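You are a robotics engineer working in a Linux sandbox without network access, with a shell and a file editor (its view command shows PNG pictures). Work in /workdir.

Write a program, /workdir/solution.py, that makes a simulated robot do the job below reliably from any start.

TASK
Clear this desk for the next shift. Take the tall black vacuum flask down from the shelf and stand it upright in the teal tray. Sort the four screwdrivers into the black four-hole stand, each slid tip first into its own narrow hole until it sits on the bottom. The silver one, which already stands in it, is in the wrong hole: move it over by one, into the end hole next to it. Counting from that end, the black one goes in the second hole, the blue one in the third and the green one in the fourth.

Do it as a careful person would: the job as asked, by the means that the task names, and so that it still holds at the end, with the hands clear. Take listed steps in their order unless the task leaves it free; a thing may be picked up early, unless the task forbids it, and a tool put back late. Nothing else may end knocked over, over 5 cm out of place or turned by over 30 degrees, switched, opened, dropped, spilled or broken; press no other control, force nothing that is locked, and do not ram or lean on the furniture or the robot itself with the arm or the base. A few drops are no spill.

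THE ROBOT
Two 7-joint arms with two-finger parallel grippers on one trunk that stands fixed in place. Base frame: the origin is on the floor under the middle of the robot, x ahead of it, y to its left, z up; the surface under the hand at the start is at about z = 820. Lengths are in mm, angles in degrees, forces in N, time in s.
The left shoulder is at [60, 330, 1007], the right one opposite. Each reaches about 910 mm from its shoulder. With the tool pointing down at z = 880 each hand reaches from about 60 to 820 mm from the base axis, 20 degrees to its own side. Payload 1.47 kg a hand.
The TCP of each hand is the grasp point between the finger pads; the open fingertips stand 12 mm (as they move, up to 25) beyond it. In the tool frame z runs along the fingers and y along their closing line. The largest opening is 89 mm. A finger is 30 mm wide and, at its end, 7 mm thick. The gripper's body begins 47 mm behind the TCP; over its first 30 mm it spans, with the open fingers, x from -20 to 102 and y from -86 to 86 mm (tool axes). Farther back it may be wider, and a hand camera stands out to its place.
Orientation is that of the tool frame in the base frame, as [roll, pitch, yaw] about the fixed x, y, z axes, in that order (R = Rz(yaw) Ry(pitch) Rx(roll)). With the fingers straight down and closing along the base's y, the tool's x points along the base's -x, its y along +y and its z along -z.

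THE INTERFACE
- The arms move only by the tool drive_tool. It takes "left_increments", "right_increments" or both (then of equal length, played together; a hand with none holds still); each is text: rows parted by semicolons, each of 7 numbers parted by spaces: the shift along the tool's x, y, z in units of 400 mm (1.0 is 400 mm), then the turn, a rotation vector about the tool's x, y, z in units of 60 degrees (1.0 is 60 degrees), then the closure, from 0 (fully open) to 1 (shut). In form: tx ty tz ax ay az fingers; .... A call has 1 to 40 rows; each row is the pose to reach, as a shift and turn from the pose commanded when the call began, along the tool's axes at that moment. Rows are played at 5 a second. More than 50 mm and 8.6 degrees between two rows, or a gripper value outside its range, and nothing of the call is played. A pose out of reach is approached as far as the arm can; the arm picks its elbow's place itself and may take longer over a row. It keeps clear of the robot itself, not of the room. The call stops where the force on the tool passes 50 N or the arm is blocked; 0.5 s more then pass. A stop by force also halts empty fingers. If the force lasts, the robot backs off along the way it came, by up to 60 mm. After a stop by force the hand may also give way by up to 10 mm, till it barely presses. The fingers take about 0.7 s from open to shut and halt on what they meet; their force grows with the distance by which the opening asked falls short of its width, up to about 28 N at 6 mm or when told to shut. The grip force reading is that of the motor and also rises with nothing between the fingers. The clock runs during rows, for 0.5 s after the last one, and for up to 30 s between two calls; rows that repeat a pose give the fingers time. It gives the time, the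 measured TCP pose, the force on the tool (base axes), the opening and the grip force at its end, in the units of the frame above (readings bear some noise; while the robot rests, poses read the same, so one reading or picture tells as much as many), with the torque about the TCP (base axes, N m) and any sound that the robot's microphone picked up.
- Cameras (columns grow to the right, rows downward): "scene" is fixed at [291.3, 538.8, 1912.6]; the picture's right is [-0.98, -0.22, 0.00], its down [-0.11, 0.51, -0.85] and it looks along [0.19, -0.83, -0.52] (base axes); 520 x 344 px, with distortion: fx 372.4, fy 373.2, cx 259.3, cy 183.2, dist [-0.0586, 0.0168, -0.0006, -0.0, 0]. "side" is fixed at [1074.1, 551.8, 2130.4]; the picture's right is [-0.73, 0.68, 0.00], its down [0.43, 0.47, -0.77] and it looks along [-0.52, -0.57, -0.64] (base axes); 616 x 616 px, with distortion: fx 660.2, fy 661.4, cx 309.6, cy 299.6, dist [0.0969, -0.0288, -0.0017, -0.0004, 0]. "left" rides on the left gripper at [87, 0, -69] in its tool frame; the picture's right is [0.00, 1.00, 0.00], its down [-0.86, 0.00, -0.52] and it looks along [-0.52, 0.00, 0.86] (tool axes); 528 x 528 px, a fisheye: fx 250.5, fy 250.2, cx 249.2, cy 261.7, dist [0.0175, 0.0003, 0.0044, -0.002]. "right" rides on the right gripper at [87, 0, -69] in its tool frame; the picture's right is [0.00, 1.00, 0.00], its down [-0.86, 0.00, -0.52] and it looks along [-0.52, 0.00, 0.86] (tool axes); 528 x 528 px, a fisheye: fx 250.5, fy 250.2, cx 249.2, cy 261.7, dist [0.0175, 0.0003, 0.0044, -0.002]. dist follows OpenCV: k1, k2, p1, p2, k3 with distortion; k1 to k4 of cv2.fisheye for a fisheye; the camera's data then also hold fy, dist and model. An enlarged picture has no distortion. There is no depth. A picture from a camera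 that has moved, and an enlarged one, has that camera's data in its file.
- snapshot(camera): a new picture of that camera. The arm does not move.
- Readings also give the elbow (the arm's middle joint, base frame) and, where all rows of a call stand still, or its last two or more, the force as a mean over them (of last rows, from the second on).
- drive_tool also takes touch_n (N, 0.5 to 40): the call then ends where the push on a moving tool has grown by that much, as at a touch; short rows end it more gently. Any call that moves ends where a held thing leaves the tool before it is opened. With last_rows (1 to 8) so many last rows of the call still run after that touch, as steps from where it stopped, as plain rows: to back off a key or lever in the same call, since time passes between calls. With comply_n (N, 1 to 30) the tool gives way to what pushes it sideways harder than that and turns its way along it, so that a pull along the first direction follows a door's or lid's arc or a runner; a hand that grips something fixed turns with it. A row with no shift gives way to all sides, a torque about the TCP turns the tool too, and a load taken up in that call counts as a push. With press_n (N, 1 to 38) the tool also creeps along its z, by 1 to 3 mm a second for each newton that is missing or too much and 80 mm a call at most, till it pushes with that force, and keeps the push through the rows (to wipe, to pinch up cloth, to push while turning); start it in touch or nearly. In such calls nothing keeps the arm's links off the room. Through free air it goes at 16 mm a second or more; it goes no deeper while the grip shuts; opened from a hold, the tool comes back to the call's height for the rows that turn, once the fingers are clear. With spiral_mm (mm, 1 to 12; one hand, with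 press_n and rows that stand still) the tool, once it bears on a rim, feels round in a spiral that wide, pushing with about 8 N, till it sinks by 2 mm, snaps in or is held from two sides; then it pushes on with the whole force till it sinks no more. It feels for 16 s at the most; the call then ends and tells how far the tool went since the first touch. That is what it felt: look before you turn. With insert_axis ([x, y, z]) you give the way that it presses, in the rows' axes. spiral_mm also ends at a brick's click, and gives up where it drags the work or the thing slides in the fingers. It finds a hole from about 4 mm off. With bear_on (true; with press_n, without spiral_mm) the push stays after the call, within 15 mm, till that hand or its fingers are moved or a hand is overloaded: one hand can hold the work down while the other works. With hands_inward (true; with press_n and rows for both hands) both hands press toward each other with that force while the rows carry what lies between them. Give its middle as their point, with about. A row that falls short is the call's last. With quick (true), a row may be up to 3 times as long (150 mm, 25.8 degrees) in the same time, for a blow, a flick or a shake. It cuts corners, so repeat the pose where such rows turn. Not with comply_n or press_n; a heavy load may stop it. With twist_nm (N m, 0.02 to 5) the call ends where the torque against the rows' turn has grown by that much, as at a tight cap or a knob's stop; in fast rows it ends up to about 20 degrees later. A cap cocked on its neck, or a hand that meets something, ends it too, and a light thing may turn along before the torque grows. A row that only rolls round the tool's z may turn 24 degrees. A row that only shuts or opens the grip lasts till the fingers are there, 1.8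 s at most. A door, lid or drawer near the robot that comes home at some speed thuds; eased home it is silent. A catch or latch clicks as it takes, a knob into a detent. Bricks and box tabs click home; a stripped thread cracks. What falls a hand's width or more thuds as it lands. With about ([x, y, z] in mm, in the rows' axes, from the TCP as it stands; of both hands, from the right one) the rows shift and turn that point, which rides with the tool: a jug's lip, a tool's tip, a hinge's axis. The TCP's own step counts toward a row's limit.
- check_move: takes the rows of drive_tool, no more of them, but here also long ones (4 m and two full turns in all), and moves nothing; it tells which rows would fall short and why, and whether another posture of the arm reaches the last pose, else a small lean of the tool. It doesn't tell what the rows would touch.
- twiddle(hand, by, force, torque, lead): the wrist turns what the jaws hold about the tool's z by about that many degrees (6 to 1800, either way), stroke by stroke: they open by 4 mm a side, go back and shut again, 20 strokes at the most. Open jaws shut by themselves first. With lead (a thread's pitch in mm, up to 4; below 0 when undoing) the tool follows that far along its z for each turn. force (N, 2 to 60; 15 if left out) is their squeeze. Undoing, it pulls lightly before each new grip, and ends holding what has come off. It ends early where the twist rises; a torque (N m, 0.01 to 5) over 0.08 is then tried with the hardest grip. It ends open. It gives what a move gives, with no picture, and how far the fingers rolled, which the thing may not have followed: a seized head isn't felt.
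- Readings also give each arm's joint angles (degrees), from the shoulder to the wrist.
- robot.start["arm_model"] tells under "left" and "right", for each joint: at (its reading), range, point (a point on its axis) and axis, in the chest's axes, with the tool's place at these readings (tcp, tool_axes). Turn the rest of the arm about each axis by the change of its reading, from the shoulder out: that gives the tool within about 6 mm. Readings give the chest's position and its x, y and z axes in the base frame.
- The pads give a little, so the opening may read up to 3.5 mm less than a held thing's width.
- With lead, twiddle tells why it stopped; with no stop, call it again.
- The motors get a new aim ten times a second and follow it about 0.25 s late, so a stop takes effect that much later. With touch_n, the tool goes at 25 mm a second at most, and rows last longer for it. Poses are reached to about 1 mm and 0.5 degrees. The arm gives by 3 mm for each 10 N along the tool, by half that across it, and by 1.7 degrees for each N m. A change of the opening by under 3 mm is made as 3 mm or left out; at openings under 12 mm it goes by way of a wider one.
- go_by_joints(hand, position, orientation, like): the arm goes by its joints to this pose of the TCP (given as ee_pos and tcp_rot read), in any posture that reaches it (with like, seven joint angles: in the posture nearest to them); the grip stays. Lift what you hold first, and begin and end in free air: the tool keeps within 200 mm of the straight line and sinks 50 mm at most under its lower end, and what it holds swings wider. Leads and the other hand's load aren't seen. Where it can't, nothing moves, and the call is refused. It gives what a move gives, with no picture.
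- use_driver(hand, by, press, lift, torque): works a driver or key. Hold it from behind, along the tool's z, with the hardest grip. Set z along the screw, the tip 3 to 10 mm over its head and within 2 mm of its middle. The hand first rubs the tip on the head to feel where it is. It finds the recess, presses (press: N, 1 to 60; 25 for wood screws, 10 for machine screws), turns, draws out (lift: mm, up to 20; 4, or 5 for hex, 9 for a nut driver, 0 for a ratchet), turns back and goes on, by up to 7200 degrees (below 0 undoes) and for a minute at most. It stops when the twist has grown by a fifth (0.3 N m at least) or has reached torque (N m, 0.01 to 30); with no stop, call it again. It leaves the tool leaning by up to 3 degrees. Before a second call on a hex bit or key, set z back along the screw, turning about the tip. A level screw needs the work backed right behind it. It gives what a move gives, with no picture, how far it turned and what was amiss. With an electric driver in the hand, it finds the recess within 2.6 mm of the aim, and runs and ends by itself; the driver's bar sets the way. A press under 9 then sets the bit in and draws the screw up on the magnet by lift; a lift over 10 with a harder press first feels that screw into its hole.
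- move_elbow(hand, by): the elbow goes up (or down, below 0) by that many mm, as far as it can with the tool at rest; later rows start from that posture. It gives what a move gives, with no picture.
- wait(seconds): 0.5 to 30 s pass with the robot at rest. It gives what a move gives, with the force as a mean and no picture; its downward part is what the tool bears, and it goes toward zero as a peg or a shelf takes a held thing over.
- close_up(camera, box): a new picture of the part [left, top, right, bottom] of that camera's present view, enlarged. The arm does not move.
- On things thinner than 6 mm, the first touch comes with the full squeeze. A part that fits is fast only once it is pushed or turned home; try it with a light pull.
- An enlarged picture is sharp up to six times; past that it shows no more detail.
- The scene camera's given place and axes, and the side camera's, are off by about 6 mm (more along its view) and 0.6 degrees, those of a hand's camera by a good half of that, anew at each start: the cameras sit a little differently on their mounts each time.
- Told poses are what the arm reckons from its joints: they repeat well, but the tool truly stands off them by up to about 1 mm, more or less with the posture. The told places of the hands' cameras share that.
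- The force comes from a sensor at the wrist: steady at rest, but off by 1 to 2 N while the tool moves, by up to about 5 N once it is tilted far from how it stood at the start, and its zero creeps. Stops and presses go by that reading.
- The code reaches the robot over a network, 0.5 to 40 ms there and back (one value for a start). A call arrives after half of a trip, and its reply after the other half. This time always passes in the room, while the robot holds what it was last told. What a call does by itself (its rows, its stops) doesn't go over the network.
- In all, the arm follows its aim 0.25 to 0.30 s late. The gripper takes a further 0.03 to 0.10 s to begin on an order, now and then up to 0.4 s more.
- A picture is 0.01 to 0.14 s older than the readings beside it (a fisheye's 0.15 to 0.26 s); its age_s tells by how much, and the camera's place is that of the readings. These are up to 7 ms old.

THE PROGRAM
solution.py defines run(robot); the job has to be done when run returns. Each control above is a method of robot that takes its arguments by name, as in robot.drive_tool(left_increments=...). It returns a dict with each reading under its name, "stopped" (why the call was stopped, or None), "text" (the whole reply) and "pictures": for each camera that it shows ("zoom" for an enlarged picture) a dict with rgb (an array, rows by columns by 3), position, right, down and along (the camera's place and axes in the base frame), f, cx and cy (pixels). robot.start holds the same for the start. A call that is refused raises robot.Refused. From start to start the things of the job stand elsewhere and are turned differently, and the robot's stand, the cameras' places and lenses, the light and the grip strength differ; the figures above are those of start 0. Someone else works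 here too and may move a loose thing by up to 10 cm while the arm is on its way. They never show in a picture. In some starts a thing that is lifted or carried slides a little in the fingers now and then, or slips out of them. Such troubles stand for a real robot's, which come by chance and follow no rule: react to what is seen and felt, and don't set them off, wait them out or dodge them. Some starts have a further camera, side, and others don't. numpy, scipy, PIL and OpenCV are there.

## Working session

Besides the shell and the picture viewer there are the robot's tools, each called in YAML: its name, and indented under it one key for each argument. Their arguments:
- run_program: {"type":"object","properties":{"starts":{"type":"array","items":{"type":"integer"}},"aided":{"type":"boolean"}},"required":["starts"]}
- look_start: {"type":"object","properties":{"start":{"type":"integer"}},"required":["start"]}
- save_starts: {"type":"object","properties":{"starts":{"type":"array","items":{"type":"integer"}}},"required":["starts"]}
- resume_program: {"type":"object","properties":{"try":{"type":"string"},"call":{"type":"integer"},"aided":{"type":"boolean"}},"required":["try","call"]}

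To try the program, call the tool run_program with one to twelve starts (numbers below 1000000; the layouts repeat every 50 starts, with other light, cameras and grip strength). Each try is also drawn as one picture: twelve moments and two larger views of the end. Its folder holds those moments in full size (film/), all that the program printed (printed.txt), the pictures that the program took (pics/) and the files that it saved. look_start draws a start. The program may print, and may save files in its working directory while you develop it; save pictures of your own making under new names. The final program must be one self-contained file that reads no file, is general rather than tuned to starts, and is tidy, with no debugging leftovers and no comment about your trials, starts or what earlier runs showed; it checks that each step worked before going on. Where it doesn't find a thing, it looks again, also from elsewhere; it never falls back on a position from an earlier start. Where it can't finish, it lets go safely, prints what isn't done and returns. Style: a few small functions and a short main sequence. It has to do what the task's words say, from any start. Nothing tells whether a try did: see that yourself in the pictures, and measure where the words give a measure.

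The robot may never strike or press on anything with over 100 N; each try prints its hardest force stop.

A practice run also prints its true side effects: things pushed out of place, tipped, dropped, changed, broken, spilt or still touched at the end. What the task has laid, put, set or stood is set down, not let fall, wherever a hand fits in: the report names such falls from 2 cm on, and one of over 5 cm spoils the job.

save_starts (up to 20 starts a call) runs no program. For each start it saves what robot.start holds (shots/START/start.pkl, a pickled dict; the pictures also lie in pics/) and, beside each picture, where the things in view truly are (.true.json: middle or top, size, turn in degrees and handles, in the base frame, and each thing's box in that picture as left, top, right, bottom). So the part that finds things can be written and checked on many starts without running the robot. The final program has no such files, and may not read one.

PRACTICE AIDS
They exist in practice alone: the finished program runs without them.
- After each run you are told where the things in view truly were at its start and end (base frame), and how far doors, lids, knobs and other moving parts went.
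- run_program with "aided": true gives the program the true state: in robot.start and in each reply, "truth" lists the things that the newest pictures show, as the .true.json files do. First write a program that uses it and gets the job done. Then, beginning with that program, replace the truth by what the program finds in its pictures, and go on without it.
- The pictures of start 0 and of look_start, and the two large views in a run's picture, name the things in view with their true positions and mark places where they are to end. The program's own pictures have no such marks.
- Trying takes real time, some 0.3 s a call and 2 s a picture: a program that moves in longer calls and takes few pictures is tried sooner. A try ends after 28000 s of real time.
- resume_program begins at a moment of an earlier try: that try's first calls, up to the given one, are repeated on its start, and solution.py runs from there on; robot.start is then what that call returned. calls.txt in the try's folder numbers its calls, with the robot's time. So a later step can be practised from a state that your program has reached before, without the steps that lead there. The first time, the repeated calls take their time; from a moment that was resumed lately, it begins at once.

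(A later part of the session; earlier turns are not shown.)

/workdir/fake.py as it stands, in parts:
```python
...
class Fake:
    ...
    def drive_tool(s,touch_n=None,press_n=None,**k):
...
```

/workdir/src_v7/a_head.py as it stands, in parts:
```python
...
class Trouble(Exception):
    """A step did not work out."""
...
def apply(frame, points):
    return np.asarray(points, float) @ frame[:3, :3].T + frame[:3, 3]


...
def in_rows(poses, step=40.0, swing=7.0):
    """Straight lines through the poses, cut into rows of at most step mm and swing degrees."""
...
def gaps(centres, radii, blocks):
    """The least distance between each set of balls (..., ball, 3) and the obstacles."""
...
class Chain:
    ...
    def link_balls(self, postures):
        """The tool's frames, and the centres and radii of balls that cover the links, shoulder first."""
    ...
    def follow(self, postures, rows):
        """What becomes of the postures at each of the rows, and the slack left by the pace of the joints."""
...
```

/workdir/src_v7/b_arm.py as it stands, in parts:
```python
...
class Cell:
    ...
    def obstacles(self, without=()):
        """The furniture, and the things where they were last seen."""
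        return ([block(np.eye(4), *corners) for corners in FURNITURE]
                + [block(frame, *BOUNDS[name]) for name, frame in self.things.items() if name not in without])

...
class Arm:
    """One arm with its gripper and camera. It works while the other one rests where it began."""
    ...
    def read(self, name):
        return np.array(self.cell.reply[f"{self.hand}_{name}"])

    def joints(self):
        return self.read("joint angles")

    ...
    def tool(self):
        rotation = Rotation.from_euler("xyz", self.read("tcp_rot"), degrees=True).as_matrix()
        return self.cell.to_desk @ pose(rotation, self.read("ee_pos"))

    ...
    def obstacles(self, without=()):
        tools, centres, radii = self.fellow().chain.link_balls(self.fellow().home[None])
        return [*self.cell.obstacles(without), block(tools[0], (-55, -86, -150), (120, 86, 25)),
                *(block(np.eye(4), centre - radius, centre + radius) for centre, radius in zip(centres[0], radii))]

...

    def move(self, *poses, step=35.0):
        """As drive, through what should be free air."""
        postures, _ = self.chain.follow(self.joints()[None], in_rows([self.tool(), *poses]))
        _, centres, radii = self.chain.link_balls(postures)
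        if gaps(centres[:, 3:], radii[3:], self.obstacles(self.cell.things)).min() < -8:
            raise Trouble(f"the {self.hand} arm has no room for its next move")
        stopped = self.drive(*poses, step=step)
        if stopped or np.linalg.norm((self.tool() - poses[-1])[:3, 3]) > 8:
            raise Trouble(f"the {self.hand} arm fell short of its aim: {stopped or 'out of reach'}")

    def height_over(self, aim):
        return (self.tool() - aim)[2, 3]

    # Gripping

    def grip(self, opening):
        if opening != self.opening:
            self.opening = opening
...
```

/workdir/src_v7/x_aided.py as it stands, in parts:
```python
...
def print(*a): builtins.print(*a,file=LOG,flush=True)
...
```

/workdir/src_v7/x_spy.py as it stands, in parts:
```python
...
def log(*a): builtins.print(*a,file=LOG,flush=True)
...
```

resume_program:
  try: "038_start4000"
  call: 74

```text
start 4000: the program ran to its end; ended at 123 s after 0 calls; force stops 0; side effects: flask is still touched; picture: runs/040_start4000/film.png
truly, at the start (base frame, mm): vacuum flask middle [585.0, -622.0, 1416.0], turned 31.0 degrees; job tray middle [771.0, -346.0, 836.0], turned -135.0 degrees; screwdriver middle [622.0, -471.0, 890.0], turned -135.0 degrees; desk stand hole one top [640.0, -449.0, 828.0], turned -135.0 degrees; screwdriver middle [473.0, -515.0, 826.0], turned -135.0 degrees; desk stand hole two top [619.0, -470.0, 828.0], turned -135.0 degrees; screwdriver middle [437.0, -550.0, 826.0], turned -135.0 degrees; desk stand hole three top [598.0, -491.0, 828.0], turned -135.0 degrees; screwdriver middle [402.0, -586.0, 826.0], turned -135.0 degrees; desk stand hole four top [576.0, -513.0, 828.0], turned -135.0 degrees; solder reel middle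 [226.0, -1117.0, 1353.0], turned -135.0 degrees; ceramic fuse middle [64.0, -771.0, 824.0], turned -115.0 degrees; solder reel middle [226.0, -1117.0, 1379.0], turned -95.0 degrees; lithium cell middle [230.0, -930.0, 852.0], turned -135.0 degrees; contact plate middle [106.0, -884.0, 832.0], turned -135.0 degrees
truly, at the end (base frame, mm): vacuum flask middle [569.0, -651.0, 1440.0], turned 60.0 degrees; job tray middle [771.0, -346.0, 836.0], turned -135.0 degrees; screwdriver middle [622.0, -471.0, 890.0], turned -135.0 degrees; desk stand hole one top [640.0, -449.0, 828.0], turned -135.0 degrees; screwdriver middle [473.0, -515.0, 826.0], turned -135.0 degrees; desk stand hole two top [619.0, -470.0, 828.0], turned -135.0 degrees; screwdriver middle [437.0, -550.0, 826.0], turned -135.0 degrees; desk stand hole three top [598.0, -491.0, 828.0], turned -135.0 degrees; screwdriver middle [402.0, -586.0, 826.0], turned -135.0 degrees; desk stand hole four top [576.0, -513.0, 828.0], turned -135.0 degrees; shelf power supply middle [713.0, -521.0, 1390.0], turned -135.0 degrees; bagged screen middle [744.0, -537.0, 1475.0], turned -139.0 degrees; bagged screen middle [740.0, -527.0, 1484.0], turned -132.0 degrees; bagged screen middle [741.0, -534.0, 1503.0], turned -132.0 degrees; bagged screen middle [741.0, -526.0, 1494.0], turned -140.0 degrees; bagged screen middle [742.0, -530.0, 1512.0], turned -137.0 degrees
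truly, parts that move: shelf power supply power switch turns from -12 (shut) to 12 (open) degrees: 12 at the start, 12 to 12 on the way, 12 at the end; shelf power supply voltage dial turns from 0 (shut) to 240 (open) degrees: 120 at the start, 120 to 120 on the way, 120 at the end; wide rework station iron heat dial turns from 0 (shut) to 240 (open) degrees: 0 at the start, 0 to 0 on the way, 0 at the end
time_s: 122.9
left_ee_pos: [326.8, 329.4, 1229.2]
left_tcp_rot: [-180.0, -0.1, 179.8]
left_contact_force: [0.3, 0.0, 0.0]
left_wrist_torque: [-0.02, 0.05, 0.0]
left_grip_width: 88.8
left_grasp_force: 0.1
left_joint angles: [89.5, -52.3, -32.7, 96.8, -31.9, 126.2, -132.2]
left_elbow: [85.9, 535.2, 1220.9]
right_ee_pos: [591.9, -590.1, 1468.3]
right_tcp_rot: [-173.6, -77.9, -37.1]
right_contact_force: [-0.1, 0.0, -6.2]
right_wrist_torque: [0.43, -0.22, 0.01]
right_grip_width: 15.9
right_grasp_force: 27.5
right_joint angles: [35.9, -12.9, -51.6, 84.4, -37.9, 28.6, 28.8]
right_elbow: [57.0, -383.0, 1300.0]
right joints allow a turn about the tool's z of: [150.0, -210.0]
chest position: [0.1, -0.0, 1006.8]
chest axes: [[1.0, 0.0, -0.0001], [0.0, 1.0, 0.0001], [0.0001, -0.0001, 1.0]]
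```

```bash
cd /workdir && cp final_v7.py solution.py
```

```text
(no output)
```

```bash
cd /workdir && cat src/x_spy.py | head -110; ls runs/036_*/ | head -20
```

```text
# ---- development logger
import pickle,time,builtins,sys,traceback
LOG=open('log.txt','w')
np.set_printoptions(precision=1,suppress=True,linewidth=220)
def log(*a): builtins.print(*a,file=LOG,flush=True)
def print(*a): builtins.print(*a);log('>>>',*a)
class Spy:
    def __init__(s,robot):
        s.robot=robot;s.start=robot.start;s.Refused=robot.Refused;s.n=0;s.T={};s.pics=[];s.drivers=[];s.to=None;s.cell=None;s.last=robot.start
        h=[t for t in robot.start.get('truth',[]) if t['name']=='desk stand hole one']
        if h:
            h=h[0];s.to=np.linalg.inv(flat(h['top'][0],h['top'][1],h['yaw']+90)@flat(-110,60,0));s.yaw=h['yaw']+90;s.note(robot.start)
            log('truth',s.state())
    def note(s,r):
        if s.to is None or not r.get('truth'): return
        drivers=[]
        for t in r['truth']:
            if t['name'] in('vacuum flask','job tray','desk stand hole one'):
                v=np.r_[apply(s.to,t.get('centre',t.get('top'))),(t['yaw']-s.yaw+180)%360-180,t.get('tilt',0)]
                if t['name']=='vacuum flask': v[:3]-=(23*np.cos(np.radians(v[3])),23*np.sin(np.radians(v[3])),106)
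                s.T[t['name'].split()[1]]=v
            if t['name']=='screwdriver': drivers.append(np.r_[apply(s.to,t['centre']),(t['yaw']-s.yaw+180)%360-180,t['tilt']])
        s.drivers=drivers
    def state(s): return ' '.join(f'{k}{v.round().astype(int).tolist()}' for k,v in s.T.items())+' sd'+''.join(str(d.round().astype(int).tolist()) for d in s.drivers)
    def __getattr__(s,name):
        def call(**kw):
            old=dict(s.T);od=s.drivers;s.n+=1
            f=sys._getframe(1);names=[]
            while f and f.f_code.co_name!='_run':
                if f.f_code.co_name not in('wrapped','attempt','<genexpr>','play','insist','put_away'): names.append(f.f_code.co_name)
                f=f.f_back
            where='/'.join(names[::-1])
            try: r=getattr(s.robot,name)(**kw)
            except s.Refused as e: log('  REFUSED',s.n,where,str(e)[:150]);raise
            s.note(r);ret=r
            if name=='snapshot': r=dict(s.last,pictures=r['pictures'],truth=r.get('truth'),stopped=None)
            else: s.last=r
            hand=kw.get('hand',kw.get('camera','left' if 'left_increments' in kw else 'right'));hand=hand if hand in('left','right') else 'right'
            to=s.cell.to_desk;p=apply(to,r[hand+'_ee_pos']);arm=[a for a in s.cell.arms if a.hand==hand][0]
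            held=bool(arm.trail)
            for k in old:
                if np.abs(old[k]-s.T[k])[:4].max()>2.5 and not(k=='flask' and (held or 'roll' in where and 'travel' not in where)): log('  CHANGE',s.n,where,k,old[k],s.T[k],'tcp',p)
            if not held and len(od)==len(s.drivers):
                for a,b in zip(od,s.drivers):
                    if a[4]>45 and b[4]>45 and 2.5<np.abs(a-b)[:4].max() and abs(abs(a-b)[1]-50)>2: log('  CHANGE',s.n,where,'driver',a,b,'tcp',p)
            if name=='go_by_joints' and np.abs(np.array(kw['like'])-r[hand+'_joint angles']).max()>10: log('  OFF',s.n,where,np.array(kw['like']).round(),np.array(r[hand+'_joint angles']).round(),'slack',arm.chain.slack(np.array([kw['like'],r[hand+'_joint angles']]),arm.obstacles(),hand_balls(29),True).round())
            if r.get('stopped'): log('  STOP',s.n,where,p,r['stopped'][:90])
            if 'press_n' in kw: log('  PRESS',s.n,where,p,r['text'][:160].replace('\n',' '))
            if held and s.to is not None:
                T=s.to@pose(Rotation.from_euler('xyz',r[hand+'_tcp_rot'],degrees=True).as_matrix(),r[hand+'_ee_pos']);I=np.linalg.inv(T)
                if 'move_flask' in where or 'sort' not in where and r[hand+'_grip_width']>14.4: log('   held',s.n,p.round(),'flask',s.T['flask'],'dz',round(T[2,3]-s.T['flask'][2],1),'w',r[hand+'_grip_width'],'Fz',r[hand+'_contact_force'][2])
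                else:
                    for d in s.drivers:
                        if np.linalg.norm(d[:3]-T[:3,3])<65: log('   held',s.n,p.round(),apply(I,d[:3]),d[4],'w',r[hand+'_grip_width'])
            if name=='snapshot':
                s.pics.append((f'{s.n} '+'/'.join(n for n in names[::-1] if n not in('look','look_at')),hand,to,dict(r,pictures=None),r['pictures'][kw['camera']],arm.camera_error[0]))
            return ret
        return call
def short(v):
    if isinstance(v,Found): return short(v.frame)+f' s={v.score:.2f}'
    if isinstance(v,np.ndarray) and v.shape==(4,4):
        return str(np.r_[v[:3,3],yaw_of(v) if abs(v[2,2])>.7 else np.degrees(np.arctan2(v[1,2],v[0,2]))])
    if isinstance(v,tuple) and len(v)==2 and isinstance(v[0],Arm):
        c=v[1];return v[0].hand+(f' swing {c.swing}'+(f'/{c.spin}' if c.spin else '') if isinstance(c,Sorting) else f' dip {-np.degrees(np.arcsin(c.hold[2,2])):.0f} goal {short(c.goal)}')
    return str(v)
def traced(name,before=False):
    fn=globals()[name]
    def wrapped(*a,**k):
        words=[x for x in a if isinstance(x,(str,int))]
        if before: log(SPY.n,f't={SPY.last["time_s"]:.0f}','==',name,*words,SPY.state() if name=='survey' else '')
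        r=fn(*a,**k)
        if not before or r is not None: log('  ',SPY.n,name,*words,short(r))
        return r
    globals()[name]=wrapped
for n in 'find_desk find_mat find_tray find_stand find_flask find_lying find_standing plan_carry plan_sorting check_flask colour_of slide_in lower_driver'.split():
    if n!='colour_of': traced(n)
for n in 'locate_desk survey move_flask roll_flask sort_driver'.split(): traced(n,True)
_init=Cell.__init__
def init(self,robot): SPY.cell=self;_init(self,robot)
Cell.__init__=init
_run=run
_run.__code__=_run.__code__.replace(co_name='_run')
def run(robot):
    global SPY
    SPY=Spy(robot);t=time.process_time()
    try: _run(SPY)
    except Exception: print(traceback.format_exc())
    finally:
        log('END',SPY.n,'calls t',SPY.last['time_s'],'cpu',round(time.process_time()-t),SPY.state(),'cam',[(a.hand,a.camera_error) for a in SPY.cell.arms])
        pickle.dump(SPY.pics,open('pics.pkl','wb'))
def explain(arm,poses):
    rows=in_rows([arm.tool(),*poses]);q=arm.joints()[None];ch=arm.chain;hand=hand_balls(arm.width());blocks=arm.obstacles(arm.cell.things)
    for row in rows:
        r,miss=ch.solve(row,q,4);step=np.abs(r-q).max();q=r
        tools,c,rad=ch.link_balls(q);c=np.concatenate([c,placed(tools,hand)],1);rad=np.concatenate([rad,hand[:,3]])
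        g=np.array([gaps(c[:,3:12],rad[3:12],[b])[0] for b in blocks]);tr=np.array([gaps(c[:,3:],rad[3:],[b])[0]-15 for b in ch.trunk])
        ap=(np.linalg.norm(c[:,:4,None]-c[:,None,8:],axis=-1)-rad[:4,None]-rad[8:]).min();lim=np.minimum(q-ch.low,ch.high-q)[0]
        if min(g.min(),tr.min(),ap,2*lim.min()-4,2*(q[0,3]-25),100-3*step)<0 or miss[0]>2: log('      row',row[:3,3].round(),f'miss {miss[0]:.1f} step {step:.0f} room {g.min():.0f}#{g.argmin()} trunk {tr.min():.0f}#{tr.argmin()} apart {ap:.0f} lim {lim.min():.0f}#{lim.argmin()}',q[0].round())
_move=Arm.move
def move(self,*poses,**k):
    try: return _move(self,*poses,**k)
    except Trouble as e:
        if 'no room' in str(e): log('   NOROOM',SPY.n,sys._getframe(1).f_code.co_name,self.joints());explain(self,poses)
        raise
move.__code__=move.__code__.replace(co_name='wrapped');Arm.move=move
runs/036_start103/:
calls.txt
film
film.png
log.txt
pics
pics.pkl
printed.txt
solution.py

runs/036_start142/:
calls.txt
film
film.png
log.txt
pics
pics.pkl
printed.txt
solution.py
```

```bash
cd /workdir && cat > solution.py <<'E'
import numpy as np
from scipy.spatial.transform import Rotation as R
def run(robot):
    r=robot.start
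    for d in ([-134,134,0],[0,0,-400],[150,150,0],[-150,-150,0]):
        p=np.array(r['right_ee_pos']);A=R.from_euler('xyz',r['right_tcp_rot'],degrees=True)
        s=A.inv().apply(d);n=int(np.linalg.norm(d)/25)+1
        rows=[s*k/n/400 for k in list(range(1,n+1))+[n]]
        r=robot.drive_tool(right_increments='; '.join(' '.join(f'{v:.5f}' for v in [*x,0,0,0,1]) for x in rows))
        B=R.from_euler('xyz',r['right_tcp_rot'],degrees=True)
        print(d,(np.array(r['right_ee_pos'])-p-d).round(1),(B*A.inv()).as_rotvec(degrees=True).round(2),r['stopped'])
E
```

```text
(no output)
```

resume_program:
  try: "038_start4000"
  call: 74

```text
start 4000: the program ran to its end; ended at 135 s after 4 calls; force stops 0; side effects: flask is still touched; picture: runs/041_start4000/film.png
truly, at the start (base frame, mm): vacuum flask middle [585.0, -622.0, 1416.0], turned 31.0 degrees; job tray middle [771.0, -346.0, 836.0], turned -135.0 degrees; screwdriver middle [622.0, -471.0, 890.0], turned -135.0 degrees; desk stand hole one top [640.0, -449.0, 828.0], turned -135.0 degrees; screwdriver middle [473.0, -515.0, 826.0], turned -135.0 degrees; desk stand hole two top [619.0, -470.0, 828.0], turned -135.0 degrees; screwdriver middle [437.0, -550.0, 826.0], turned -135.0 degrees; desk stand hole three top [598.0, -491.0, 828.0], turned -135.0 degrees; screwdriver middle [402.0, -586.0, 826.0], turned -135.0 degrees; desk stand hole four top [576.0, -513.0, 828.0], turned -135.0 degrees; solder reel middle [226.0, -1117.0, 1353.0], turned -135.0 degrees; ceramic fuse middle [64.0, -771.0, 824.0], turned -115.0 degrees; solder reel middle [226.0, -1117.0, 1379.0], turned -95.0 degrees; lithium cell middle [230.0, -930.0, 852.0], turned -135.0 degrees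; contact plate middle [106.0, -884.0, 832.0], turned -135.0 degrees
truly, at the end (base frame, mm): vacuum flask middle [432.0, -516.0, 1039.0], turned 59.0 degrees; job tray middle [771.0, -346.0, 836.0], turned -135.0 degrees; screwdriver middle [622.0, -471.0, 890.0], turned -135.0 degrees; desk stand hole one top [640.0, -449.0, 828.0], turned -135.0 degrees; screwdriver middle [473.0, -515.0, 826.0], turned -135.0 degrees; desk stand hole two top [619.0, -470.0, 828.0], turned -135.0 degrees; screwdriver middle [437.0, -550.0, 826.0], turned -135.0 degrees; desk stand hole three top [598.0, -491.0, 828.0], turned -135.0 degrees; screwdriver middle [402.0, -586.0, 826.0], turned -135.0 degrees; desk stand hole four top [576.0, -513.0, 828.0], turned -135.0 degrees; screwdriver stand middle [608.0, -481.0, 857.0], turned -135.0 degrees; hot air wand cord middle [743.0, -375.0, 1198.0]; shelf power supply power switch middle [659.0, -410.0, 1335.0], turned to 12.0 degrees (shut -12.0, open 12.0); shelf power supply voltage dial middle [645.0, -415.0, 1374.0], turned to 120.0 degrees (shut 0.0, open 240.0); shelf power supply middle [713.0, -521.0, 1390.0], turned -135.0 degrees
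truly, parts that move: shelf power supply voltage dial turns from 0 (shut) to 240 (open) degrees: 120 at the start, 120 to 120 on the way, 120 at the end; shelf power supply power switch turns from -12 (shut) to 12 (open) degrees: 12 at the start, 12 to 12 on the way, 12 at the end; wide rework station iron switch turns from -12 (shut) to 12 (open) degrees: -12 at the start, -12 to -12 on the way, -12 at the end
[-134, 134, 0] [-0.8  0.6  0.2] [-0.44  0.07 -0.06] None
[0, 0, -400] [-2.  -2.6  0.7] [-0.41  0.28  0.25] None
[150, 150, 0] [ 0.9 -0.3 -0.7] [ 0.01 -0.13  0.19] None
[-150, -150, 0] [-0.9  0.2  0.3] [ 0.24  0.32 -0.7 ] None
```

```bash
cd /workdir && cp final_v7.py solution.py; grep -h "held" runs/036_*/log.txt | grep flask | head -40
```

```text
   held 77 [ 165. -204. 1470.] flask [ 208.8 -262.5 1338.   111.     1. ] dz 132.1 w 16.0 Fz -7.5
   held 78 [ 64. 172. 997.] flask [106.9 112.3 865.  111.    1. ] dz 131.5 w 16.0 Fz -7.5
   held 79 [ 86. 171. 959.] flask [128.8 111.6 828.  111.    0. ] dz 130.9 w 15.6 Fz -5.4
   held 89 [ 193. -196. 1472.] flask [ 208.8 -278.1 1337.    93.     1. ] dz 135.2 w 16.0 Fz -6.2
   held 90 [  61.  181. 1000.] flask [102.7 109.4 865.  111.    1. ] dz 134.5 w 16.0 Fz -6.0
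   held 91 [ 82. 181. 963.] flask [123.2 108.7 828.  111.    0. ] dz 134.6 w 16.0 Fz -3.9
   held 84 [ 167. -297. 1465.] flask [ 209.1 -369.9 1337.   108.     1. ] dz 127.7 w 16.0 Fz -3.3
   held 85 [  90. -367.  985.] flask [  83.2 -448.5  851.    78.     1. ] dz 134.0 w 15.6 Fz -2.9
   held 86 [  89. -364.  954.] flask [  82.2 -446.5  820.    78.     0. ] dz 133.8 w 15.6 Fz 1.3
   held 161 [  84. -360.  980.] flask [  83.2 -443.5  848.    78.     1. ] dz 131.6 w 16.0 Fz -4.3
   held 162 [ 57. 183. 997.] flask [101.9 110.4 858.  110.    3. ] dz 138.7 w 16.0 Fz -5.3
   held 163 [ 63. 182. 966.] flask [109.9 109.4 829.  110.    2. ] dz 137.2 w 16.0 Fz -2.0
   held 55 [ 213. -293. 1471.] flask [ 191.6 -213.5 1338.   -63.     2. ] dz 132.7 w 16.1 Fz -5.5
   held 56 [121.  23. 997.] flask [101.  100.2 864.  -67.    1. ] dz 132.8 w 16.1 Fz -5.5
   held 57 [144.  23. 960.] flask [124.  102.2 828.  -67.    0. ] dz 131.6 w 16.1 Fz -3.9
```

```bash
cd /workdir && python - <<'E'
p='src/b_arm.py'
s=open(p).read()
old=s[s.index('    def move(self, *poses, step=35.0):'):s.index('    def height_over(self, aim):')]
new='''    def move(self, *poses, step=35.0):
        """As drive, through what should be free air. A long move ends a little off its aim, and is corrected."""
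        postures, _ = self.chain.follow(self.joints()[None], in_rows([self.tool(), *poses]))
        _, centres, radii = self.chain.link_balls(postures)
        if gaps(centres[:, 3:], radii[3:], self.obstacles(self.cell.things)).min() < -8:
            raise Trouble(f"the {self.hand} arm has no room for its next move")
        far = self.distance_to(poses[-1]) > 120
        stopped = self.drive(*poses, step=step) or far and self.drive(poses[-1], step=step)
        if stopped:
            raise Trouble(f"the {self.hand} arm was stopped: {stopped}")
        if self.distance_to(poses[-1]) > 8:
            raise Trouble(f"the {self.hand} arm fell short of its aim")

    def distance_to(self, aim):
        return np.linalg.norm((self.tool() - aim)[:3, 3])

'''
open(p,'w').write(s.replace(old,new))
E
cat >> src/x_spy.py <<'E'
_drive=Arm.drive
def drive(self,*poses,**k):
    d=self.distance_to(poses[-1]);r=_drive(self,*poses,**k)
    if self.trail and not r and 'touch_n' not in k: log('   MISS',SPY.n,sys._getframe(3).f_code.co_name,round(d),(self.tool()-poses[-1])[:3,3])
    return r
drive.__code__=drive.__code__.replace(co_name='wrapped');Arm.drive=drive
E
./mk.sh x_spy.py
```

```text
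1313 solution.py
```

run_program:
  starts: [4000,3042]
  aided: true

```text
start 4000: the program ran to its end; ended at 402 s after 247 calls; force stops 0; side effects: none; picture: runs/042_start4000/film.png
truly, at the start (base frame, mm): vacuum flask middle [585.0, -622.0, 1416.0], turned 31.0 degrees; job tray middle [771.0, -346.0, 836.0], turned -135.0 degrees; screwdriver middle [622.0, -471.0, 890.0], turned -135.0 degrees; desk stand hole one top [640.0, -449.0, 828.0], turned -135.0 degrees; screwdriver middle [473.0, -515.0, 826.0], turned -135.0 degrees; desk stand hole two top [619.0, -470.0, 828.0], turned -135.0 degrees; screwdriver middle [437.0, -550.0, 826.0], turned -135.0 degrees; desk stand hole three top [598.0, -491.0, 828.0], turned -135.0 degrees; screwdriver middle [402.0, -586.0, 826.0], turned -135.0 degrees; desk stand hole four top [576.0, -513.0, 828.0], turned -135.0 degrees; solder reel middle [226.0, -1117.0, 1353.0], turned -135.0 degrees; ceramic fuse middle [64.0, -771.0, 824.0], turned -115.0 degrees; solder reel middle [226.0, -1117.0, 1379.0], turned -95.0 degrees; lithium cell middle [230.0, -930.0, 852.0], turned -135.0 degrees; contact plate middle [106.0, -884.0, 832.0], turned -135.0 degrees
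truly, at the end (base frame, mm): vacuum flask middle [772.0, -313.0, 934.0], turned 64.0 degrees; job tray middle [771.0, -346.0, 836.0], turned -135.0 degrees; screwdriver middle [640.0, -452.0, 890.0], turned -140.0 degrees; desk stand hole one top [640.0, -449.0, 828.0], turned -135.0 degrees; screwdriver middle [618.0, -469.0, 890.0], turned 131.0 degrees; desk stand hole two top [619.0, -470.0, 828.0], turned -135.0 degrees; screwdriver middle [595.0, -492.0, 890.0], turned 131.0 degrees; desk stand hole three top [598.0, -491.0, 828.0], turned -135.0 degrees; screwdriver middle [574.0, -513.0, 890.0], turned 89.0 degrees; desk stand hole four top [576.0, -513.0, 828.0], turned -135.0 degrees; screwdriver stand middle [608.0, -481.0, 857.0], turned -135.0 degrees; hot air wand cord middle [742.0, -375.0, 1198.0]; shelf power supply power switch middle [659.0, -410.0, 1335.0], turned to 12.0 degrees (shut -12.0, open 12.0); shelf power supply voltage dial middle [645.0, -415.0, 1374.0], turned to 120.0 degrees (shut 0.0, open 240.0)
truly, parts that move: shelf power supply power switch turns from -12 (shut) to 12 (open) degrees: 12 at the start, 12 to 12 on the way, 12 at the end; shelf power supply voltage dial turns from 0 (shut) to 240 (open) degrees: 120 at the start, 120 to 120 on the way, 120 at the end; wide rework station iron heat dial turns from 0 (shut) to 240 (open) degrees: 0 at the start, 0 to 0 on the way, 0 at the end; shelf power supply output button slides from 0 (shut) to 3 (open) mm: -0 at the start, -0 to -0 on the way, -0 at the end; stereo microscope focus knob turns from 0 (shut) to 240 (open) degrees: 0 at the start, 0 to 0 on the way, 0 at the end; stereo microscope ring light switch turns from -12 (shut) to 12 (open) degrees: -12 at the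 start, -12 to -12 on the way, -12 at the end; wide rework station iron switch turns from -12 (shut) to 12 (open) degrees: -12 at the start, -12 to -12 on the way, -12 at the end
Done: the flask stands in the tray and the screwdrivers are sorted.

start 3042: the program ran to its end; ended at 720 s after 431 calls; force stops 0; side effects: none; picture: runs/042_start3042/film.png
truly, at the start (base frame, mm): vacuum flask middle [585.0, 569.0, 1416.0], turned 138.0 degrees; job tray middle [276.0, 771.0, 836.0], turned -45.0 degrees; screwdriver middle [400.0, 622.0, 890.0], turned -45.0 degrees; desk stand hole one top [378.0, 640.0, 828.0], turned -45.0 degrees; screwdriver middle [444.0, 473.0, 826.0], turned -45.0 degrees; desk stand hole two top [400.0, 619.0, 828.0], turned -45.0 degrees; screwdriver middle [480.0, 437.0, 826.0], turned -45.0 degrees; desk stand hole three top [421.0, 598.0, 828.0], turned -45.0 degrees; screwdriver middle [515.0, 402.0, 826.0], turned -45.0 degrees; desk stand hole four top [442.0, 576.0, 828.0], turned -45.0 degrees; hot air wand cord middle [304.0, 743.0, 1198.0]; soldering iron cord middle [246.0, 828.0, 1330.0]; shelf power supply power switch middle [339.0, 659.0, 1335.0], turned to 12.0 degrees (shut -12.0, open 12.0); wide rework station iron heat dial middle [292.0, 784.0, 1374.0], turned to 0.0 degrees (shut 0.0, open 240.0); wide rework station air flow dial middle [242.0, 834.0, 1374.0], turned to 120.0 degrees (shut 0.0, open 240.0); shelf power supply voltage dial middle [344.0, 645.0, 1374.0], turned to 120.0 degrees (shut 0.0, open 240.0)
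truly, at the end (base frame, mm): vacuum flask middle [249.0, 782.0, 934.0], turned 158.0 degrees; job tray middle [276.0, 771.0, 836.0], turned -45.0 degrees; screwdriver middle [379.0, 643.0, 890.0], turned -49.0 degrees; desk stand hole one top [378.0, 640.0, 828.0], turned -45.0 degrees; screwdriver middle [400.0, 617.0, 890.0], turned -134.0 degrees; desk stand hole two top [399.0, 619.0, 828.0], turned -45.0 degrees; screwdriver middle [422.0, 596.0, 890.0], turned -139.0 degrees; desk stand hole three top [421.0, 598.0, 828.0], turned -45.0 degrees; screwdriver middle [442.0, 574.0, 890.0], turned 150.0 degrees; desk stand hole four top [442.0, 576.0, 828.0], turned -45.0 degrees; screwdriver stand middle [410.0, 608.0, 857.0], turned -45.0 degrees; hot air wand cord middle [304.0, 742.0, 1198.0]; shelf power supply power switch middle [339.0, 659.0, 1335.0], turned to 12.0 degrees (shut -12.0, open 12.0); shelf power supply voltage dial middle [344.0, 645.0, 1374.0], turned to 120.0 degrees (shut 0.0, open 240.0)
truly, parts that move: shelf power supply power switch turns from -12 (shut) to 12 (open) degrees: 12 at the start, 12 to 12 on the way, 12 at the end; wide rework station iron heat dial turns from 0 (shut) to 240 (open) degrees: 0 at the start, 0 to 0 on the way, 0 at the end; wide rework station air flow dial turns from 0 (shut) to 240 (open) degrees: 120 at the start, 120 to 120 on the way, 120 at the end; shelf power supply voltage dial turns from 0 (shut) to 240 (open) degrees: 120 at the start, 120 to 120 on the way, 120 at the end; light bar wall switch turns from -12 (shut) to 12 (open) degrees: 12 at the start, 12 to 12 on the way, 12 at the end; stereo microscope focus knob turns from 0 (shut) to 240 (open) degrees: 0 at the start, 0 to 0 on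 the way, 0 at the end; stereo microscope ring light switch turns from -12 (shut) to 12 (open) degrees: -12 at the start, -12 to -12 on the way, -12 at the end; wide rework station air heat dial turns from 0 (shut) to 240 (open) degrees: 120 at the start, 120 to 120 on the way, 120 at the end
Trouble: the left arm found no clear route.
Done: the flask stands in the tray and the screwdrivers are sorted.
```

```bash
cd /workdir; grep -E "MISS|lower_driver|==|>>>|REFUSED|OFF|CHANGE|NOROOM" runs/042_start4000/log.txt | cut -c1-110; echo; grep -E "MISS|lower_driver|==|>>>|REFUSED|OFF|CHANGE|NOROOM|plan_" runs/042_start3042/log.txt | cut -c1-230 | sed 's/ flask\[.*//'
```

```text
0 t=0 == locate_desk 
9 t=13 == survey flask[188, -244, 1310, 76, 0] tray[130, 105, 836, -90, 0] stand[110, -60, 828, -90, 0] sd[113
17 t=22 == move_flask 
  OFF 21 move_flask/locate_flask/look_at/travel/hop_to [ 31. -83. -35. 132. -66.  34.  20.] [ -27.  -33.  -35.
40 t=49 == roll_flask 
50 t=96 == survey flask[210, -278, 1310, 110, 0] tray[130, 105, 836, -90, 0] stand[110, -60, 828, -90, 0] sd[1
55 t=100 == move_flask 
   MISS 80 carry_flask 29 [ 0.6 -0.8 -1.9]
   MISS 81 carry_flask 621 [-2.  -1.6 -0.8]
   MISS 82 carry_flask 3 [-0.1 -0.2  0.4]
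85 t=148 == survey flask[115, 108, 828, 109, 0] tray[130, 105, 836, -90, 0] stand[110, -60, 828, -90, 0] sd[11
92 t=156 == sort_driver silver 
   MISS 109 sort_driver 91 [-0.6 -0.6  0. ]
   MISS 110 slide_in 142 [ 0.4 -0.2 -0.9]
   MISS 111 slide_in 1 [ 0.5 -0.1  0.2]
   MISS 113 lower_driver 172 [-0.5  0.5  0.6]
   MISS 114 lower_driver 1 [-0.  -0.6  0.6]
  STOP 115 sort_driver/slide_in/lower_driver/drive [109.6 -70.6 940.6] stopped in row 20 (right hand): the for
   115 lower_driver True
117 t=198 == survey flask[115, 108, 828, 109, 0] tray[130, 105, 836, -90, 0] stand[110, -60, 828, -90, 0] sd[1
  OFF 121 survey/look_at/travel/hop_to [ 72. -41. -59. 136.  51. -14. -64.] [ 71. -41. -60. 138.  40. -14. -54
128 t=210 == sort_driver black 
  CHANGE 142 sort_driver/seize/grip driver [  38.6 -224.8  826.   -90.    90. ] [  38.6 -227.6  826.   -91.   
   MISS 143 sort_driver 92 [0.1 0.1 0.3]
   MISS 144 slide_in 151 [ 0.2  0.5 -0.2]
   MISS 145 slide_in 1 [-0.7 -0.1 -0.3]
   MISS 147 lower_driver 125 [ 1.3 -0.3  0.7]
   MISS 148 lower_driver 2 [-1.1 -0.1 -0.5]
  STOP 149 sort_driver/slide_in/lower_driver/drive [ 106.7 -109.5  953.2] stopped in row 16 (right hand): the 
   MISS 150 slide_in 70 [-0.4 -0.1 -0.2]
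   150 lower_driver False
   MISS 151 lower_driver 3 [-0.2  0.4  0. ]
  STOP 152 sort_driver/slide_in/lower_driver/drive [ 103.2 -109.7  953.1] stopped in row 16 (right hand): the 
   MISS 153 slide_in 70 [-0.6  1.1  0.1]
   153 lower_driver False
   MISS 154 lower_driver 4 [ 0.2 -0.3 -0.1]
  STOP 155 sort_driver/slide_in/lower_driver/drive [ 105.5 -110.9  953.2] stopped in row 16 (right hand): the 
   MISS 156 slide_in 70 [-0.1 -0.8 -0.2]
   156 lower_driver False
   MISS 157 lower_driver 5 [0.4 0.1 0.6]
  STOP 158 sort_driver/slide_in/lower_driver/drive [ 105.8 -106.   930.3] stopped in row 21 (right hand): the 
   158 lower_driver True
160 t=271 == survey flask[115, 108, 828, 109, 0] tray[130, 105, 836, -90, 0] stand[110, -60, 828, -90, 0] sd[1
  OFF 165 survey/look_at/travel/hop_to [ -29.   -3.    2.  135.  128.   23. -126.] [ -18.   -3.  -10.  135.  1
172 t=285 == sort_driver blue 
   MISS 189 sort_driver 92 [ 0.6  0.5 -0.6]
   MISS 190 slide_in 156 [-0.2 -0.5 -0.3]
   MISS 191 slide_in 1 [ 0.4 -0.5  0.7]
   MISS 193 lower_driver 98 [ 0.3 -0.   0. ]
  STOP 194 sort_driver/slide_in/lower_driver/drive [ 105.1 -136.3  928.9] stopped in row 21 (right hand): the 
   194 lower_driver True
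196 t=328 == survey flask[115, 108, 828, 109, 0] tray[130, 105, 836, -90, 0] stand[110, -60, 828, -90, 0] sd[1
209 t=343 == sort_driver green 
   MISS 226 sort_driver 92 [-1.1 -0.2 -0.3]
   MISS 227 slide_in 178 [0.5 0.2 0.7]
   MISS 228 slide_in 1 [-0.3  0.7 -0.8]
   MISS 230 lower_driver 69 [ 0.  -0.1  0.4]
  STOP 231 sort_driver/slide_in/lower_driver/drive [ 106.4 -166.2  930.1] stopped in row 21 (right hand): the 
   231 lower_driver True
233 t=387 == survey flask[115, 108, 828, 109, 0] tray[130, 105, 836, -90, 0] stand[110, -60, 828, -90, 0] sd[1
  OFF 239 survey/look_at/travel/hop_to [ -35.    1.   -8.  132.  101.   35. -115.] [ -23.    1.  -21.  132.  1
>>> Done: the flask stands in the tray and the screwdrivers are sorted.

0 t=0 == locate_desk 
6 t=10 == survey
19 t=24 == move_flask 
  OFF 33 move_flask/locate_flask/look_at/travel/hop_to [-114.  -75.   31.  100.   38.   57.   23.] [-89. -60.  38. 102.  -2.  48.  48.] slack [ 71. -29.]
  OFF 43 move_flask/locate_flask/look_at/travel/hop_to [-23.  24.  69.  85.   3. -13.  66.] [-22.  24.  71.  85.  13. -13.  55.] slack [121. 120.]
  OFF 55 move_flask/locate_flask/look_at/travel/hop_to [  73.   65. -103.   85.   -1.   62.   51.] [ 75.  50. -92.  84. -22.  65.  64.] slack [49. 49.]
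  OFF 56 move_flask/locate_flask/look_at/travel/hop_to [  73.   73. -118.   87.    9.   61.   45.] [  82.   50. -102.   86.  -26.   65.   66.] slack [51. 27.]
  OFF 70 move_flask/locate_flask/look_at/travel/hop_to [ -6.  59.  96.  86.  81. 121.  30.] [ -5.  43.  79.  86.  97. 136.  30.] slack [102.  81.]
  OFF 71 move_flask/locate_flask/look_at/travel/hop_to [ -5.  69. 111.  86.  93. 123.  26.] [ -9.  52.  96.  87. 114. 139.  30.] slack [94. 75.]
  OFF 72 move_flask/locate_flask/look_at/travel/hop_to [ -3.  79. 125.  86. 105. 125.  22.] [-12.  64. 112.  88. 127. 138.  30.] slack [75. 75.]
  OFF 73 move_flask/locate_flask/look_at/travel/hop_to [ -2.  88. 140.  86. 117. 127.  19.] [-12.  78. 128.  88. 138. 137.  27.] slack [55. 71.]
  OFF 82 move_flask/locate_flask/look_at/travel/hop_to [-43.  64. 121. 124. 141. 124.  -5.] [-49.  54. 121. 125. 153. 129.   3.] slack [63. 39.]
  OFF 90 move_flask/locate_flask/look_at/travel/hop_to [-103.  -52.   49.  125.  125.   98.  -42.] [-90. -40.  46. 123. 116.  86. -48.] slack [40. 27.]
  OFF 91 move_flask/locate_flask/look_at/travel/hop_to [-109.  -64.   39.  128.  119.   93.  -45.] [-88. -50.  36. 127. 108.  75. -52.] slack [ 47. -10.]
  OFF 92 move_flask/locate_flask/look_at/travel/hop_to [-114.  -76.   28.  132.  113.   88.  -48.] [-88. -62.  28. 131.  99.  63. -54.] slack [ 58. -44.]
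   102 plan_carry None
102 t=133 == roll_flask 
   102 plan_carry left dip 25 goal [125.2 112.1 828.  110. ]
   102 plan_carry left dip 25 goal [125.2 112.1 828.  110. ]
114 t=177 == survey
  OFF 119 survey/look_at/travel/hop_to [ -6. -37.  14. 132.  26.  -8.   7.] [ -6. -37.  12. 133.  14.  -9.  18.] slack [94. 92.]
128 t=192 == move_flask 
  OFF 141 move_flask/locate_flask/look_at/travel/hop_to [-105.  -63.   57.   88.   22.   68.   15.] [-94. -46.  66.  88.  -4.  65.  31.] slack [45. 20.]
  OFF 147 move_flask/locate_flask/look_at/travel/hop_to [-49.   0.  47.  68.  15.  83.  26.] [-60.   0.  57.  69.  15.  82.  26.] slack [87. 87.]
  OFF 159 move_flask/locate_flask/look_at/travel/hop_to [  68.   69. -107.   80.   21.   71.   32.] [  71.   61. -100.   80.    9.   69.   39.] slack [45. 45.]
  OFF 160 move_flask/locate_flask/look_at/travel/hop_to [  70.   77. -122.   86.   24.   66.   33.] [  82.   50. -102.   86.  -18.   65.   58.] slack [49. 28.]
  OFF 173 move_flask/locate_flask/look_at/travel/hop_to [ -9.  62.  81.  75.  92. 126.  -7.] [ -7.  55.  71.  75. 102. 133.  -6.] slack [99. 86.]
  OFF 174 move_flask/locate_flask/look_at/travel/hop_to [ -7.  69.  96.  78.  98. 126.  -1.] [ -7.  57.  82.  79. 115. 137.   2.] slack [94. 77.]
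  OFF 175 move_flask/locate_flask/look_at/travel/hop_to [ -6.  76. 110.  82. 105. 127.   5.] [-10.  60.  95.  83. 127. 140.  12.] slack [81. 72.]
  OFF 176 move_flask/locate_flask/look_at/travel/hop_to [ -4.  82. 125.  85. 111. 127.  11.] [-12.  68. 112.  87. 134. 140.  20.] slack [67. 73.]
  OFF 177 move_flask/locate_flask/look_at/travel/hop_to [ -2.  89. 140.  89. 117. 127.  17.] [-13.  79. 128.  91. 137. 138.  26.] slack [54. 72.]
  OFF 186 move_flask/locate_flask/look_at/travel/hop_to [-39.  62. 128. 125. 141. 129.   6.] [-50.  52. 130. 126. 159. 136.  19.] slack [64. 27.]
  OFF 193 move_flask/locate_flask/look_at/travel/hop_to [-100.  -43.   55.  119.  125.  104.  -22.] [-87. -32.  51. 118. 116.  94. -28.] slack [41. 41.]
  OFF 194 move_flask/locate_flask/look_at/travel/hop_to [-109.  -58.   44.  120.  124.  101.  -28.] [-90. -44.  41. 118. 110.  84. -35.] slack [49. 14.]
  OFF 195 move_flask/locate_flask/look_at/travel/hop_to [-116.  -73.   30.  128.  117.   94.  -39.] [-90. -59.  30. 127. 102.  70. -46.] slack [ 67. -30.]
   205 plan_carry left dip 25 goal [126.2 112.1 828.  110. ]
   MISS 220 carry_flask 31 [-0.3  0.2 -0.1]
   MISS 221 carry_flask 637 [ 2.1 -1.3 -1.6]
   MISS 222 carry_flask 3 [-0.9 -0.1  0.1]
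225 t=339 == survey
  REFUSED 226 survey/look_at/travel/hop_to it found no way there; nothing moved
  REFUSED 227 survey/look_at/travel/hop_to it found no way there; nothing moved
  REFUSED 228 survey/look_at/travel/hop_to it found no way there; nothing moved
  REFUSED 229 survey/look_at/travel/hop_to it found no way there; nothing moved
>>> Trouble: the left arm found no clear route.
229 t=339 == survey
  REFUSED 230 survey/look_at/travel/hop_to it found no way there; nothing moved
  REFUSED 231 survey/look_at/travel/hop_to it found no way there; nothing moved
243 t=435 == sort_driver silver 
   243 plan_sorting silver left swing 85
   MISS 264 sort_driver 92 [ 0.3 -0.4  0. ]
   MISS 265 slide_in 142 [-1.1  0.1  0.5]
   MISS 266 slide_in 1 [0.5 0.5 0.4]
   MISS 268 lower_driver 172 [-0.3 -0.3 -0.2]
   MISS 269 lower_driver 0 [ 0.6  0.2 -0.4]
  STOP 270 sort_driver/slide_in/lower_driver/drive [109.5 -66.  959.7] stopped in row 16 (left hand): the force on the tool changed by as much as was asked; the 
   MISS 271 slide_in 68 [-0.5 -0.1 -0.2]
   271 lower_driver False
   MISS 272 lower_driver 2 [ 0.7  0.2 -0.5]
  STOP 273 sort_driver/slide_in/lower_driver/drive [107.  -66.5 959.7] stopped in row 16 (left hand): the force on the tool changed by as much as was asked; the 
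   MISS 274 slide_in 68 [-0.6 -0.1 -0.4]
   274 lower_driver False
   MISS 275 lower_driver 4 [ 0.3 -0.4  0.1]
  STOP 276 sort_driver/slide_in/lower_driver/drive [110.  -68.3 936.4] stopped in row 21 (left hand): the force on the tool changed by as much as was asked; the 
   276 lower_driver True
278 t=495 == survey
292 t=510 == sort_driver black 
   292 plan_sorting black left swing 85
   MISS 316 sort_driver 92 [ 0.5  0.1 -0.3]
   MISS 317 slide_in 146 [ 0.3 -0.6 -0.1]
   MISS 318 slide_in 1 [-0.5  0.8 -0.2]
   MISS 320 lower_driver 125 [-0.4 -0.4 -0.1]
   MISS 321 lower_driver 1 [ 0.3  0.3 -0.1]
  STOP 322 sort_driver/slide_in/lower_driver/drive [ 109.  -110.4  951.7] stopped in row 17 (left hand): the force on the tool changed by as much as was asked; the 
   MISS 323 slide_in 71 [-0.8  0.6 -0.3]
   323 lower_driver False
   MISS 324 lower_driver 2 [ 0.9 -0.9  0.5]
  STOP 325 sort_driver/slide_in/lower_driver/drive [ 108.  -107.8  928.8] stopped in row 21 (left hand): the force on the tool changed by as much as was asked; the 
   325 lower_driver True
327 t=568 == survey
344 t=588 == sort_driver blue 
   344 plan_sorting blue left swing 85
   MISS 368 sort_driver 92 [-0.1  0.7 -0.1]
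   MISS 369 slide_in 151 [ 0.5  0.5 -0.8]
   MISS 370 slide_in 1 [-0.2 -0.  -0. ]
   MISS 372 lower_driver 100 [0.3 0.2 0.4]
  STOP 373 sort_driver/slide_in/lower_driver/drive [ 109.  -137.9  929.2] stopped in row 21 (left hand): the force on the tool changed by as much as was asked; the 
   373 lower_driver True
375 t=638 == survey
390 t=655 == sort_driver green 
   390 plan_sorting green left swing 85/-120
   MISS 406 sort_driver 151 [-0.3 -0.1 -0.3]
   MISS 407 sort_driver 0 [ 0.6  0.8 -0.8]
   MISS 408 slide_in 140 [-1.1 -0.7  0.9]
   MISS 409 slide_in 2 [0.1 0.9 0.3]
   MISS 411 lower_driver 70 [-0.3 -1.   0.1]
  STOP 412 sort_driver/slide_in/lower_driver/drive [ 108.1 -167.   929.2] stopped in row 21 (left hand): the force on the tool changed by as much as was asked; the 
   412 lower_driver True
414 t=702 == survey
>>> Done: the flask stands in the tray and the screwdrivers are sorted.
```

```bash
cd /workdir && sed -n 1,60p fake.py; cat t44.py | head -40; ls shots | tr '\n' ' '
```

```text
# offline run of the whole program on a kinematic stand-in, with true places instead of pictures
import os
os.environ['OMP_NUM_THREADS']=os.environ['OPENBLAS_NUM_THREADS']='1'
from dev import *
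from scipy.spatial.transform import Rotation
import sys
g=load('a_head','c_eye','d_find','b_arm','e_steps');globals().update(g)
ST={}
class Fake:
    class Refused(Exception):pass
    def __init__(s,stand,flask,home=None):
        home={45:0,0:11,-45:42}.get(stand[2],11) if home is None else home
        if home not in ST: ST[home]=start(home)
        s.start=dict(ST[home]);s.to=flat(*stand);s.ch={h:Chain(s.start,h,s.to) for h in('left','right')}
        s.q={h:np.array(s.start[h+'_joint angles']) for h in s.ch};s.w={h:88.8 for h in s.ch};s.n=0
        s.T={'flask':flat(*flask,SHELF_Z),'tray':flat(130,105,0,824),'stand':flat(110,-105,0,820)}
        s.T['silver']=upright(s.T['stand'],1,0)
        for k,n in enumerate(DRIVER_ORDER[1:]): s.T[n]=flat(18,-225-50*k,180,820)@LYING
        s.held={};s.log=[];s.start.update(s.reply());s.start['pictures']={'left':None,'right':None}
    def tool(s,h): return s.ch[h].forward(s.q[h][None])[0][0]
    def reply(s,stopped=None):
        r={'stopped':stopped};s.n+=1
        for h in s.ch:
            T=np.linalg.inv(s.to)@s.tool(h)
            r.update({h+'_ee_pos':T[:3,3],h+'_tcp_rot':Rotation.from_matrix(T[:3,:3]).as_euler('xyz',degrees=True),h+'_joint angles':s.q[h],h+'_grip_width':s.w[h]})
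        return r
    def snapshot(s,camera): s.log.append('look'+camera[0]);return {'pictures':{camera:None}}
    def go_by_joints(s,hand,position,orientation,like): s.q[hand]=np.array(like);return s.reply()
    def drive_tool(s,touch_n=None,press_n=None,**k):
        h='left' if 'left_increments' in k else 'right';rows=np.array([r.split() for r in k[h+'_increments'].split(';')],float);T0=s.tool(h);stop=None
        w=(1-rows[-1,6])*88.8
        if w<1 and h not in s.held:
            for n,F in s.T.items():
                p=apply(F,(BAR_AT,0,np.clip(T0[2,3]-F[2,3],100,130)) if n=='flask' else (0,0,DRIVER_GRIP))
                if n not in('tray','stand') and np.linalg.norm(p-T0[:3,3])<25: s.held[h]=n,np.linalg.inv(T0)@F;s.log.append(h[0].upper()+':'+n)
        if w>20: s.held.pop(h,None)
        s.w[h]=(14.8 if s.held[h][0]=='flask' else 12.2) if h in s.held else w
        for r in rows:
            T=T0@pose(Rotation.from_rotvec(r[3:6]*60,degrees=True).as_matrix(),r[:3]*400)
            q,miss=s.ch[h].solve(T,s.q[h][None],6);s.q[h]=q[0]
            if h in s.held:
                n,rel=s.held[h];s.T[n]=s.tool(h)@rel
                floor=828 if n!='flask' or s.T[n][1,3]>0 else 820
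                if touch_n and s.T[n][2,3]<floor+.5: s.T[n][2,3]=floor;stop='touch';break
            elif touch_n and s.tool(h)[0,3]+fingertip(0)>WALL_X-2*FLASK_R: stop='touch';break
        if press_n and h not in s.held: s.T['flask']=rolled(s.T['flask'],(T0-s.tool(h))[1,3]/2);s.log.append(h[0].upper()+':roll')
        return s.reply(stop)
def go(stand,flask,home=None,verbose=False):
    R=Fake(stand,flask,home);g['RNG']=np.random.default_rng(0)
    Arm.view_of=lambda self,p:None
    def locate_desk(cell): cell.place_desk(np.linalg.inv(R.to));cell.things['flask']=R.T['flask'].copy()
    def level(F): return flat(F[0,3],F[1,3],yaw_of(F),F[2,3])
    def find_flask(views,guesses,sizes=3):
        F=level(R.T['flask']);return Found(F,.8*(np.linalg.norm(guesses[:,:3,3]-F[:3,3],axis=1).min()<12))
    def standing(F): return next((n for n in DRIVER_ORDER if np.linalg.norm((R.T[n]-F)[:3,3])<9),None)
    def say(*a):
        t=' '.join(a);R.log.append('['+t.replace('Trouble: ','')+']' if t[:4]!='Done' else 'DONE')
        if sum('[' in l for l in R.log)>=4: raise KeyboardInterrupt
    g.update(locate_desk=locate_desk,find_mat=lambda v:Found(np.eye(4),1),find_tray=lambda v:Found(R.T['tray'],1),find_stand=lambda v,l:Found(R.T['stand'],1),
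        find_flask=find_flask,check_flask=lambda arm,f:level(R.T['flask']),find_lying=lambda v,n,t:Found(R.T[n],1),
from t30 import *
P=pickle.load(open('runs/036_start103/pics.pkl','rb'));r=[p for p in P if p[0].startswith('217 ')][0][3]
c=cell_of((-510,-145,45),(208,-242,89),3);a=c.arms[0];c.reply=dict(c.reply);c.reply['right_joint angles']=r['right_joint angles'];c.reply['right_grip_width']=38
c.things['flask']=flat(122,105,110,828)
for k,n in enumerate(DRIVER_ORDER[:3]): c.things[n]=upright(c.things['stand'],k)
print(a.joints(),a.slack(a.joints()))
hold = backed(pose(heading(0), DRIVER_GRIP * UP), 19.4)
for spin in (0,120,-120):
  for _ in range(4):
    w=sorting_way(Sorting(c.things['green'],hold,c.things['stand'],3,85,spin));Q,S=a.rate(w,a.obstacles())
    print(spin,len(Q),(S>0).sum(),S[:4].round(),Q[0].round(),a.slack(Q[0]).round(),len(a.route(Q[0])))
0 1 10 11 12 13 14 15 16 17 18 19 2 20 21 22 23 24 25 26 27 28 29 3 30 31 32 33 34 35 36 37 38 39 4 40 41 42 43 44 45 46 47 48 49 5 6 7 8 9 
```

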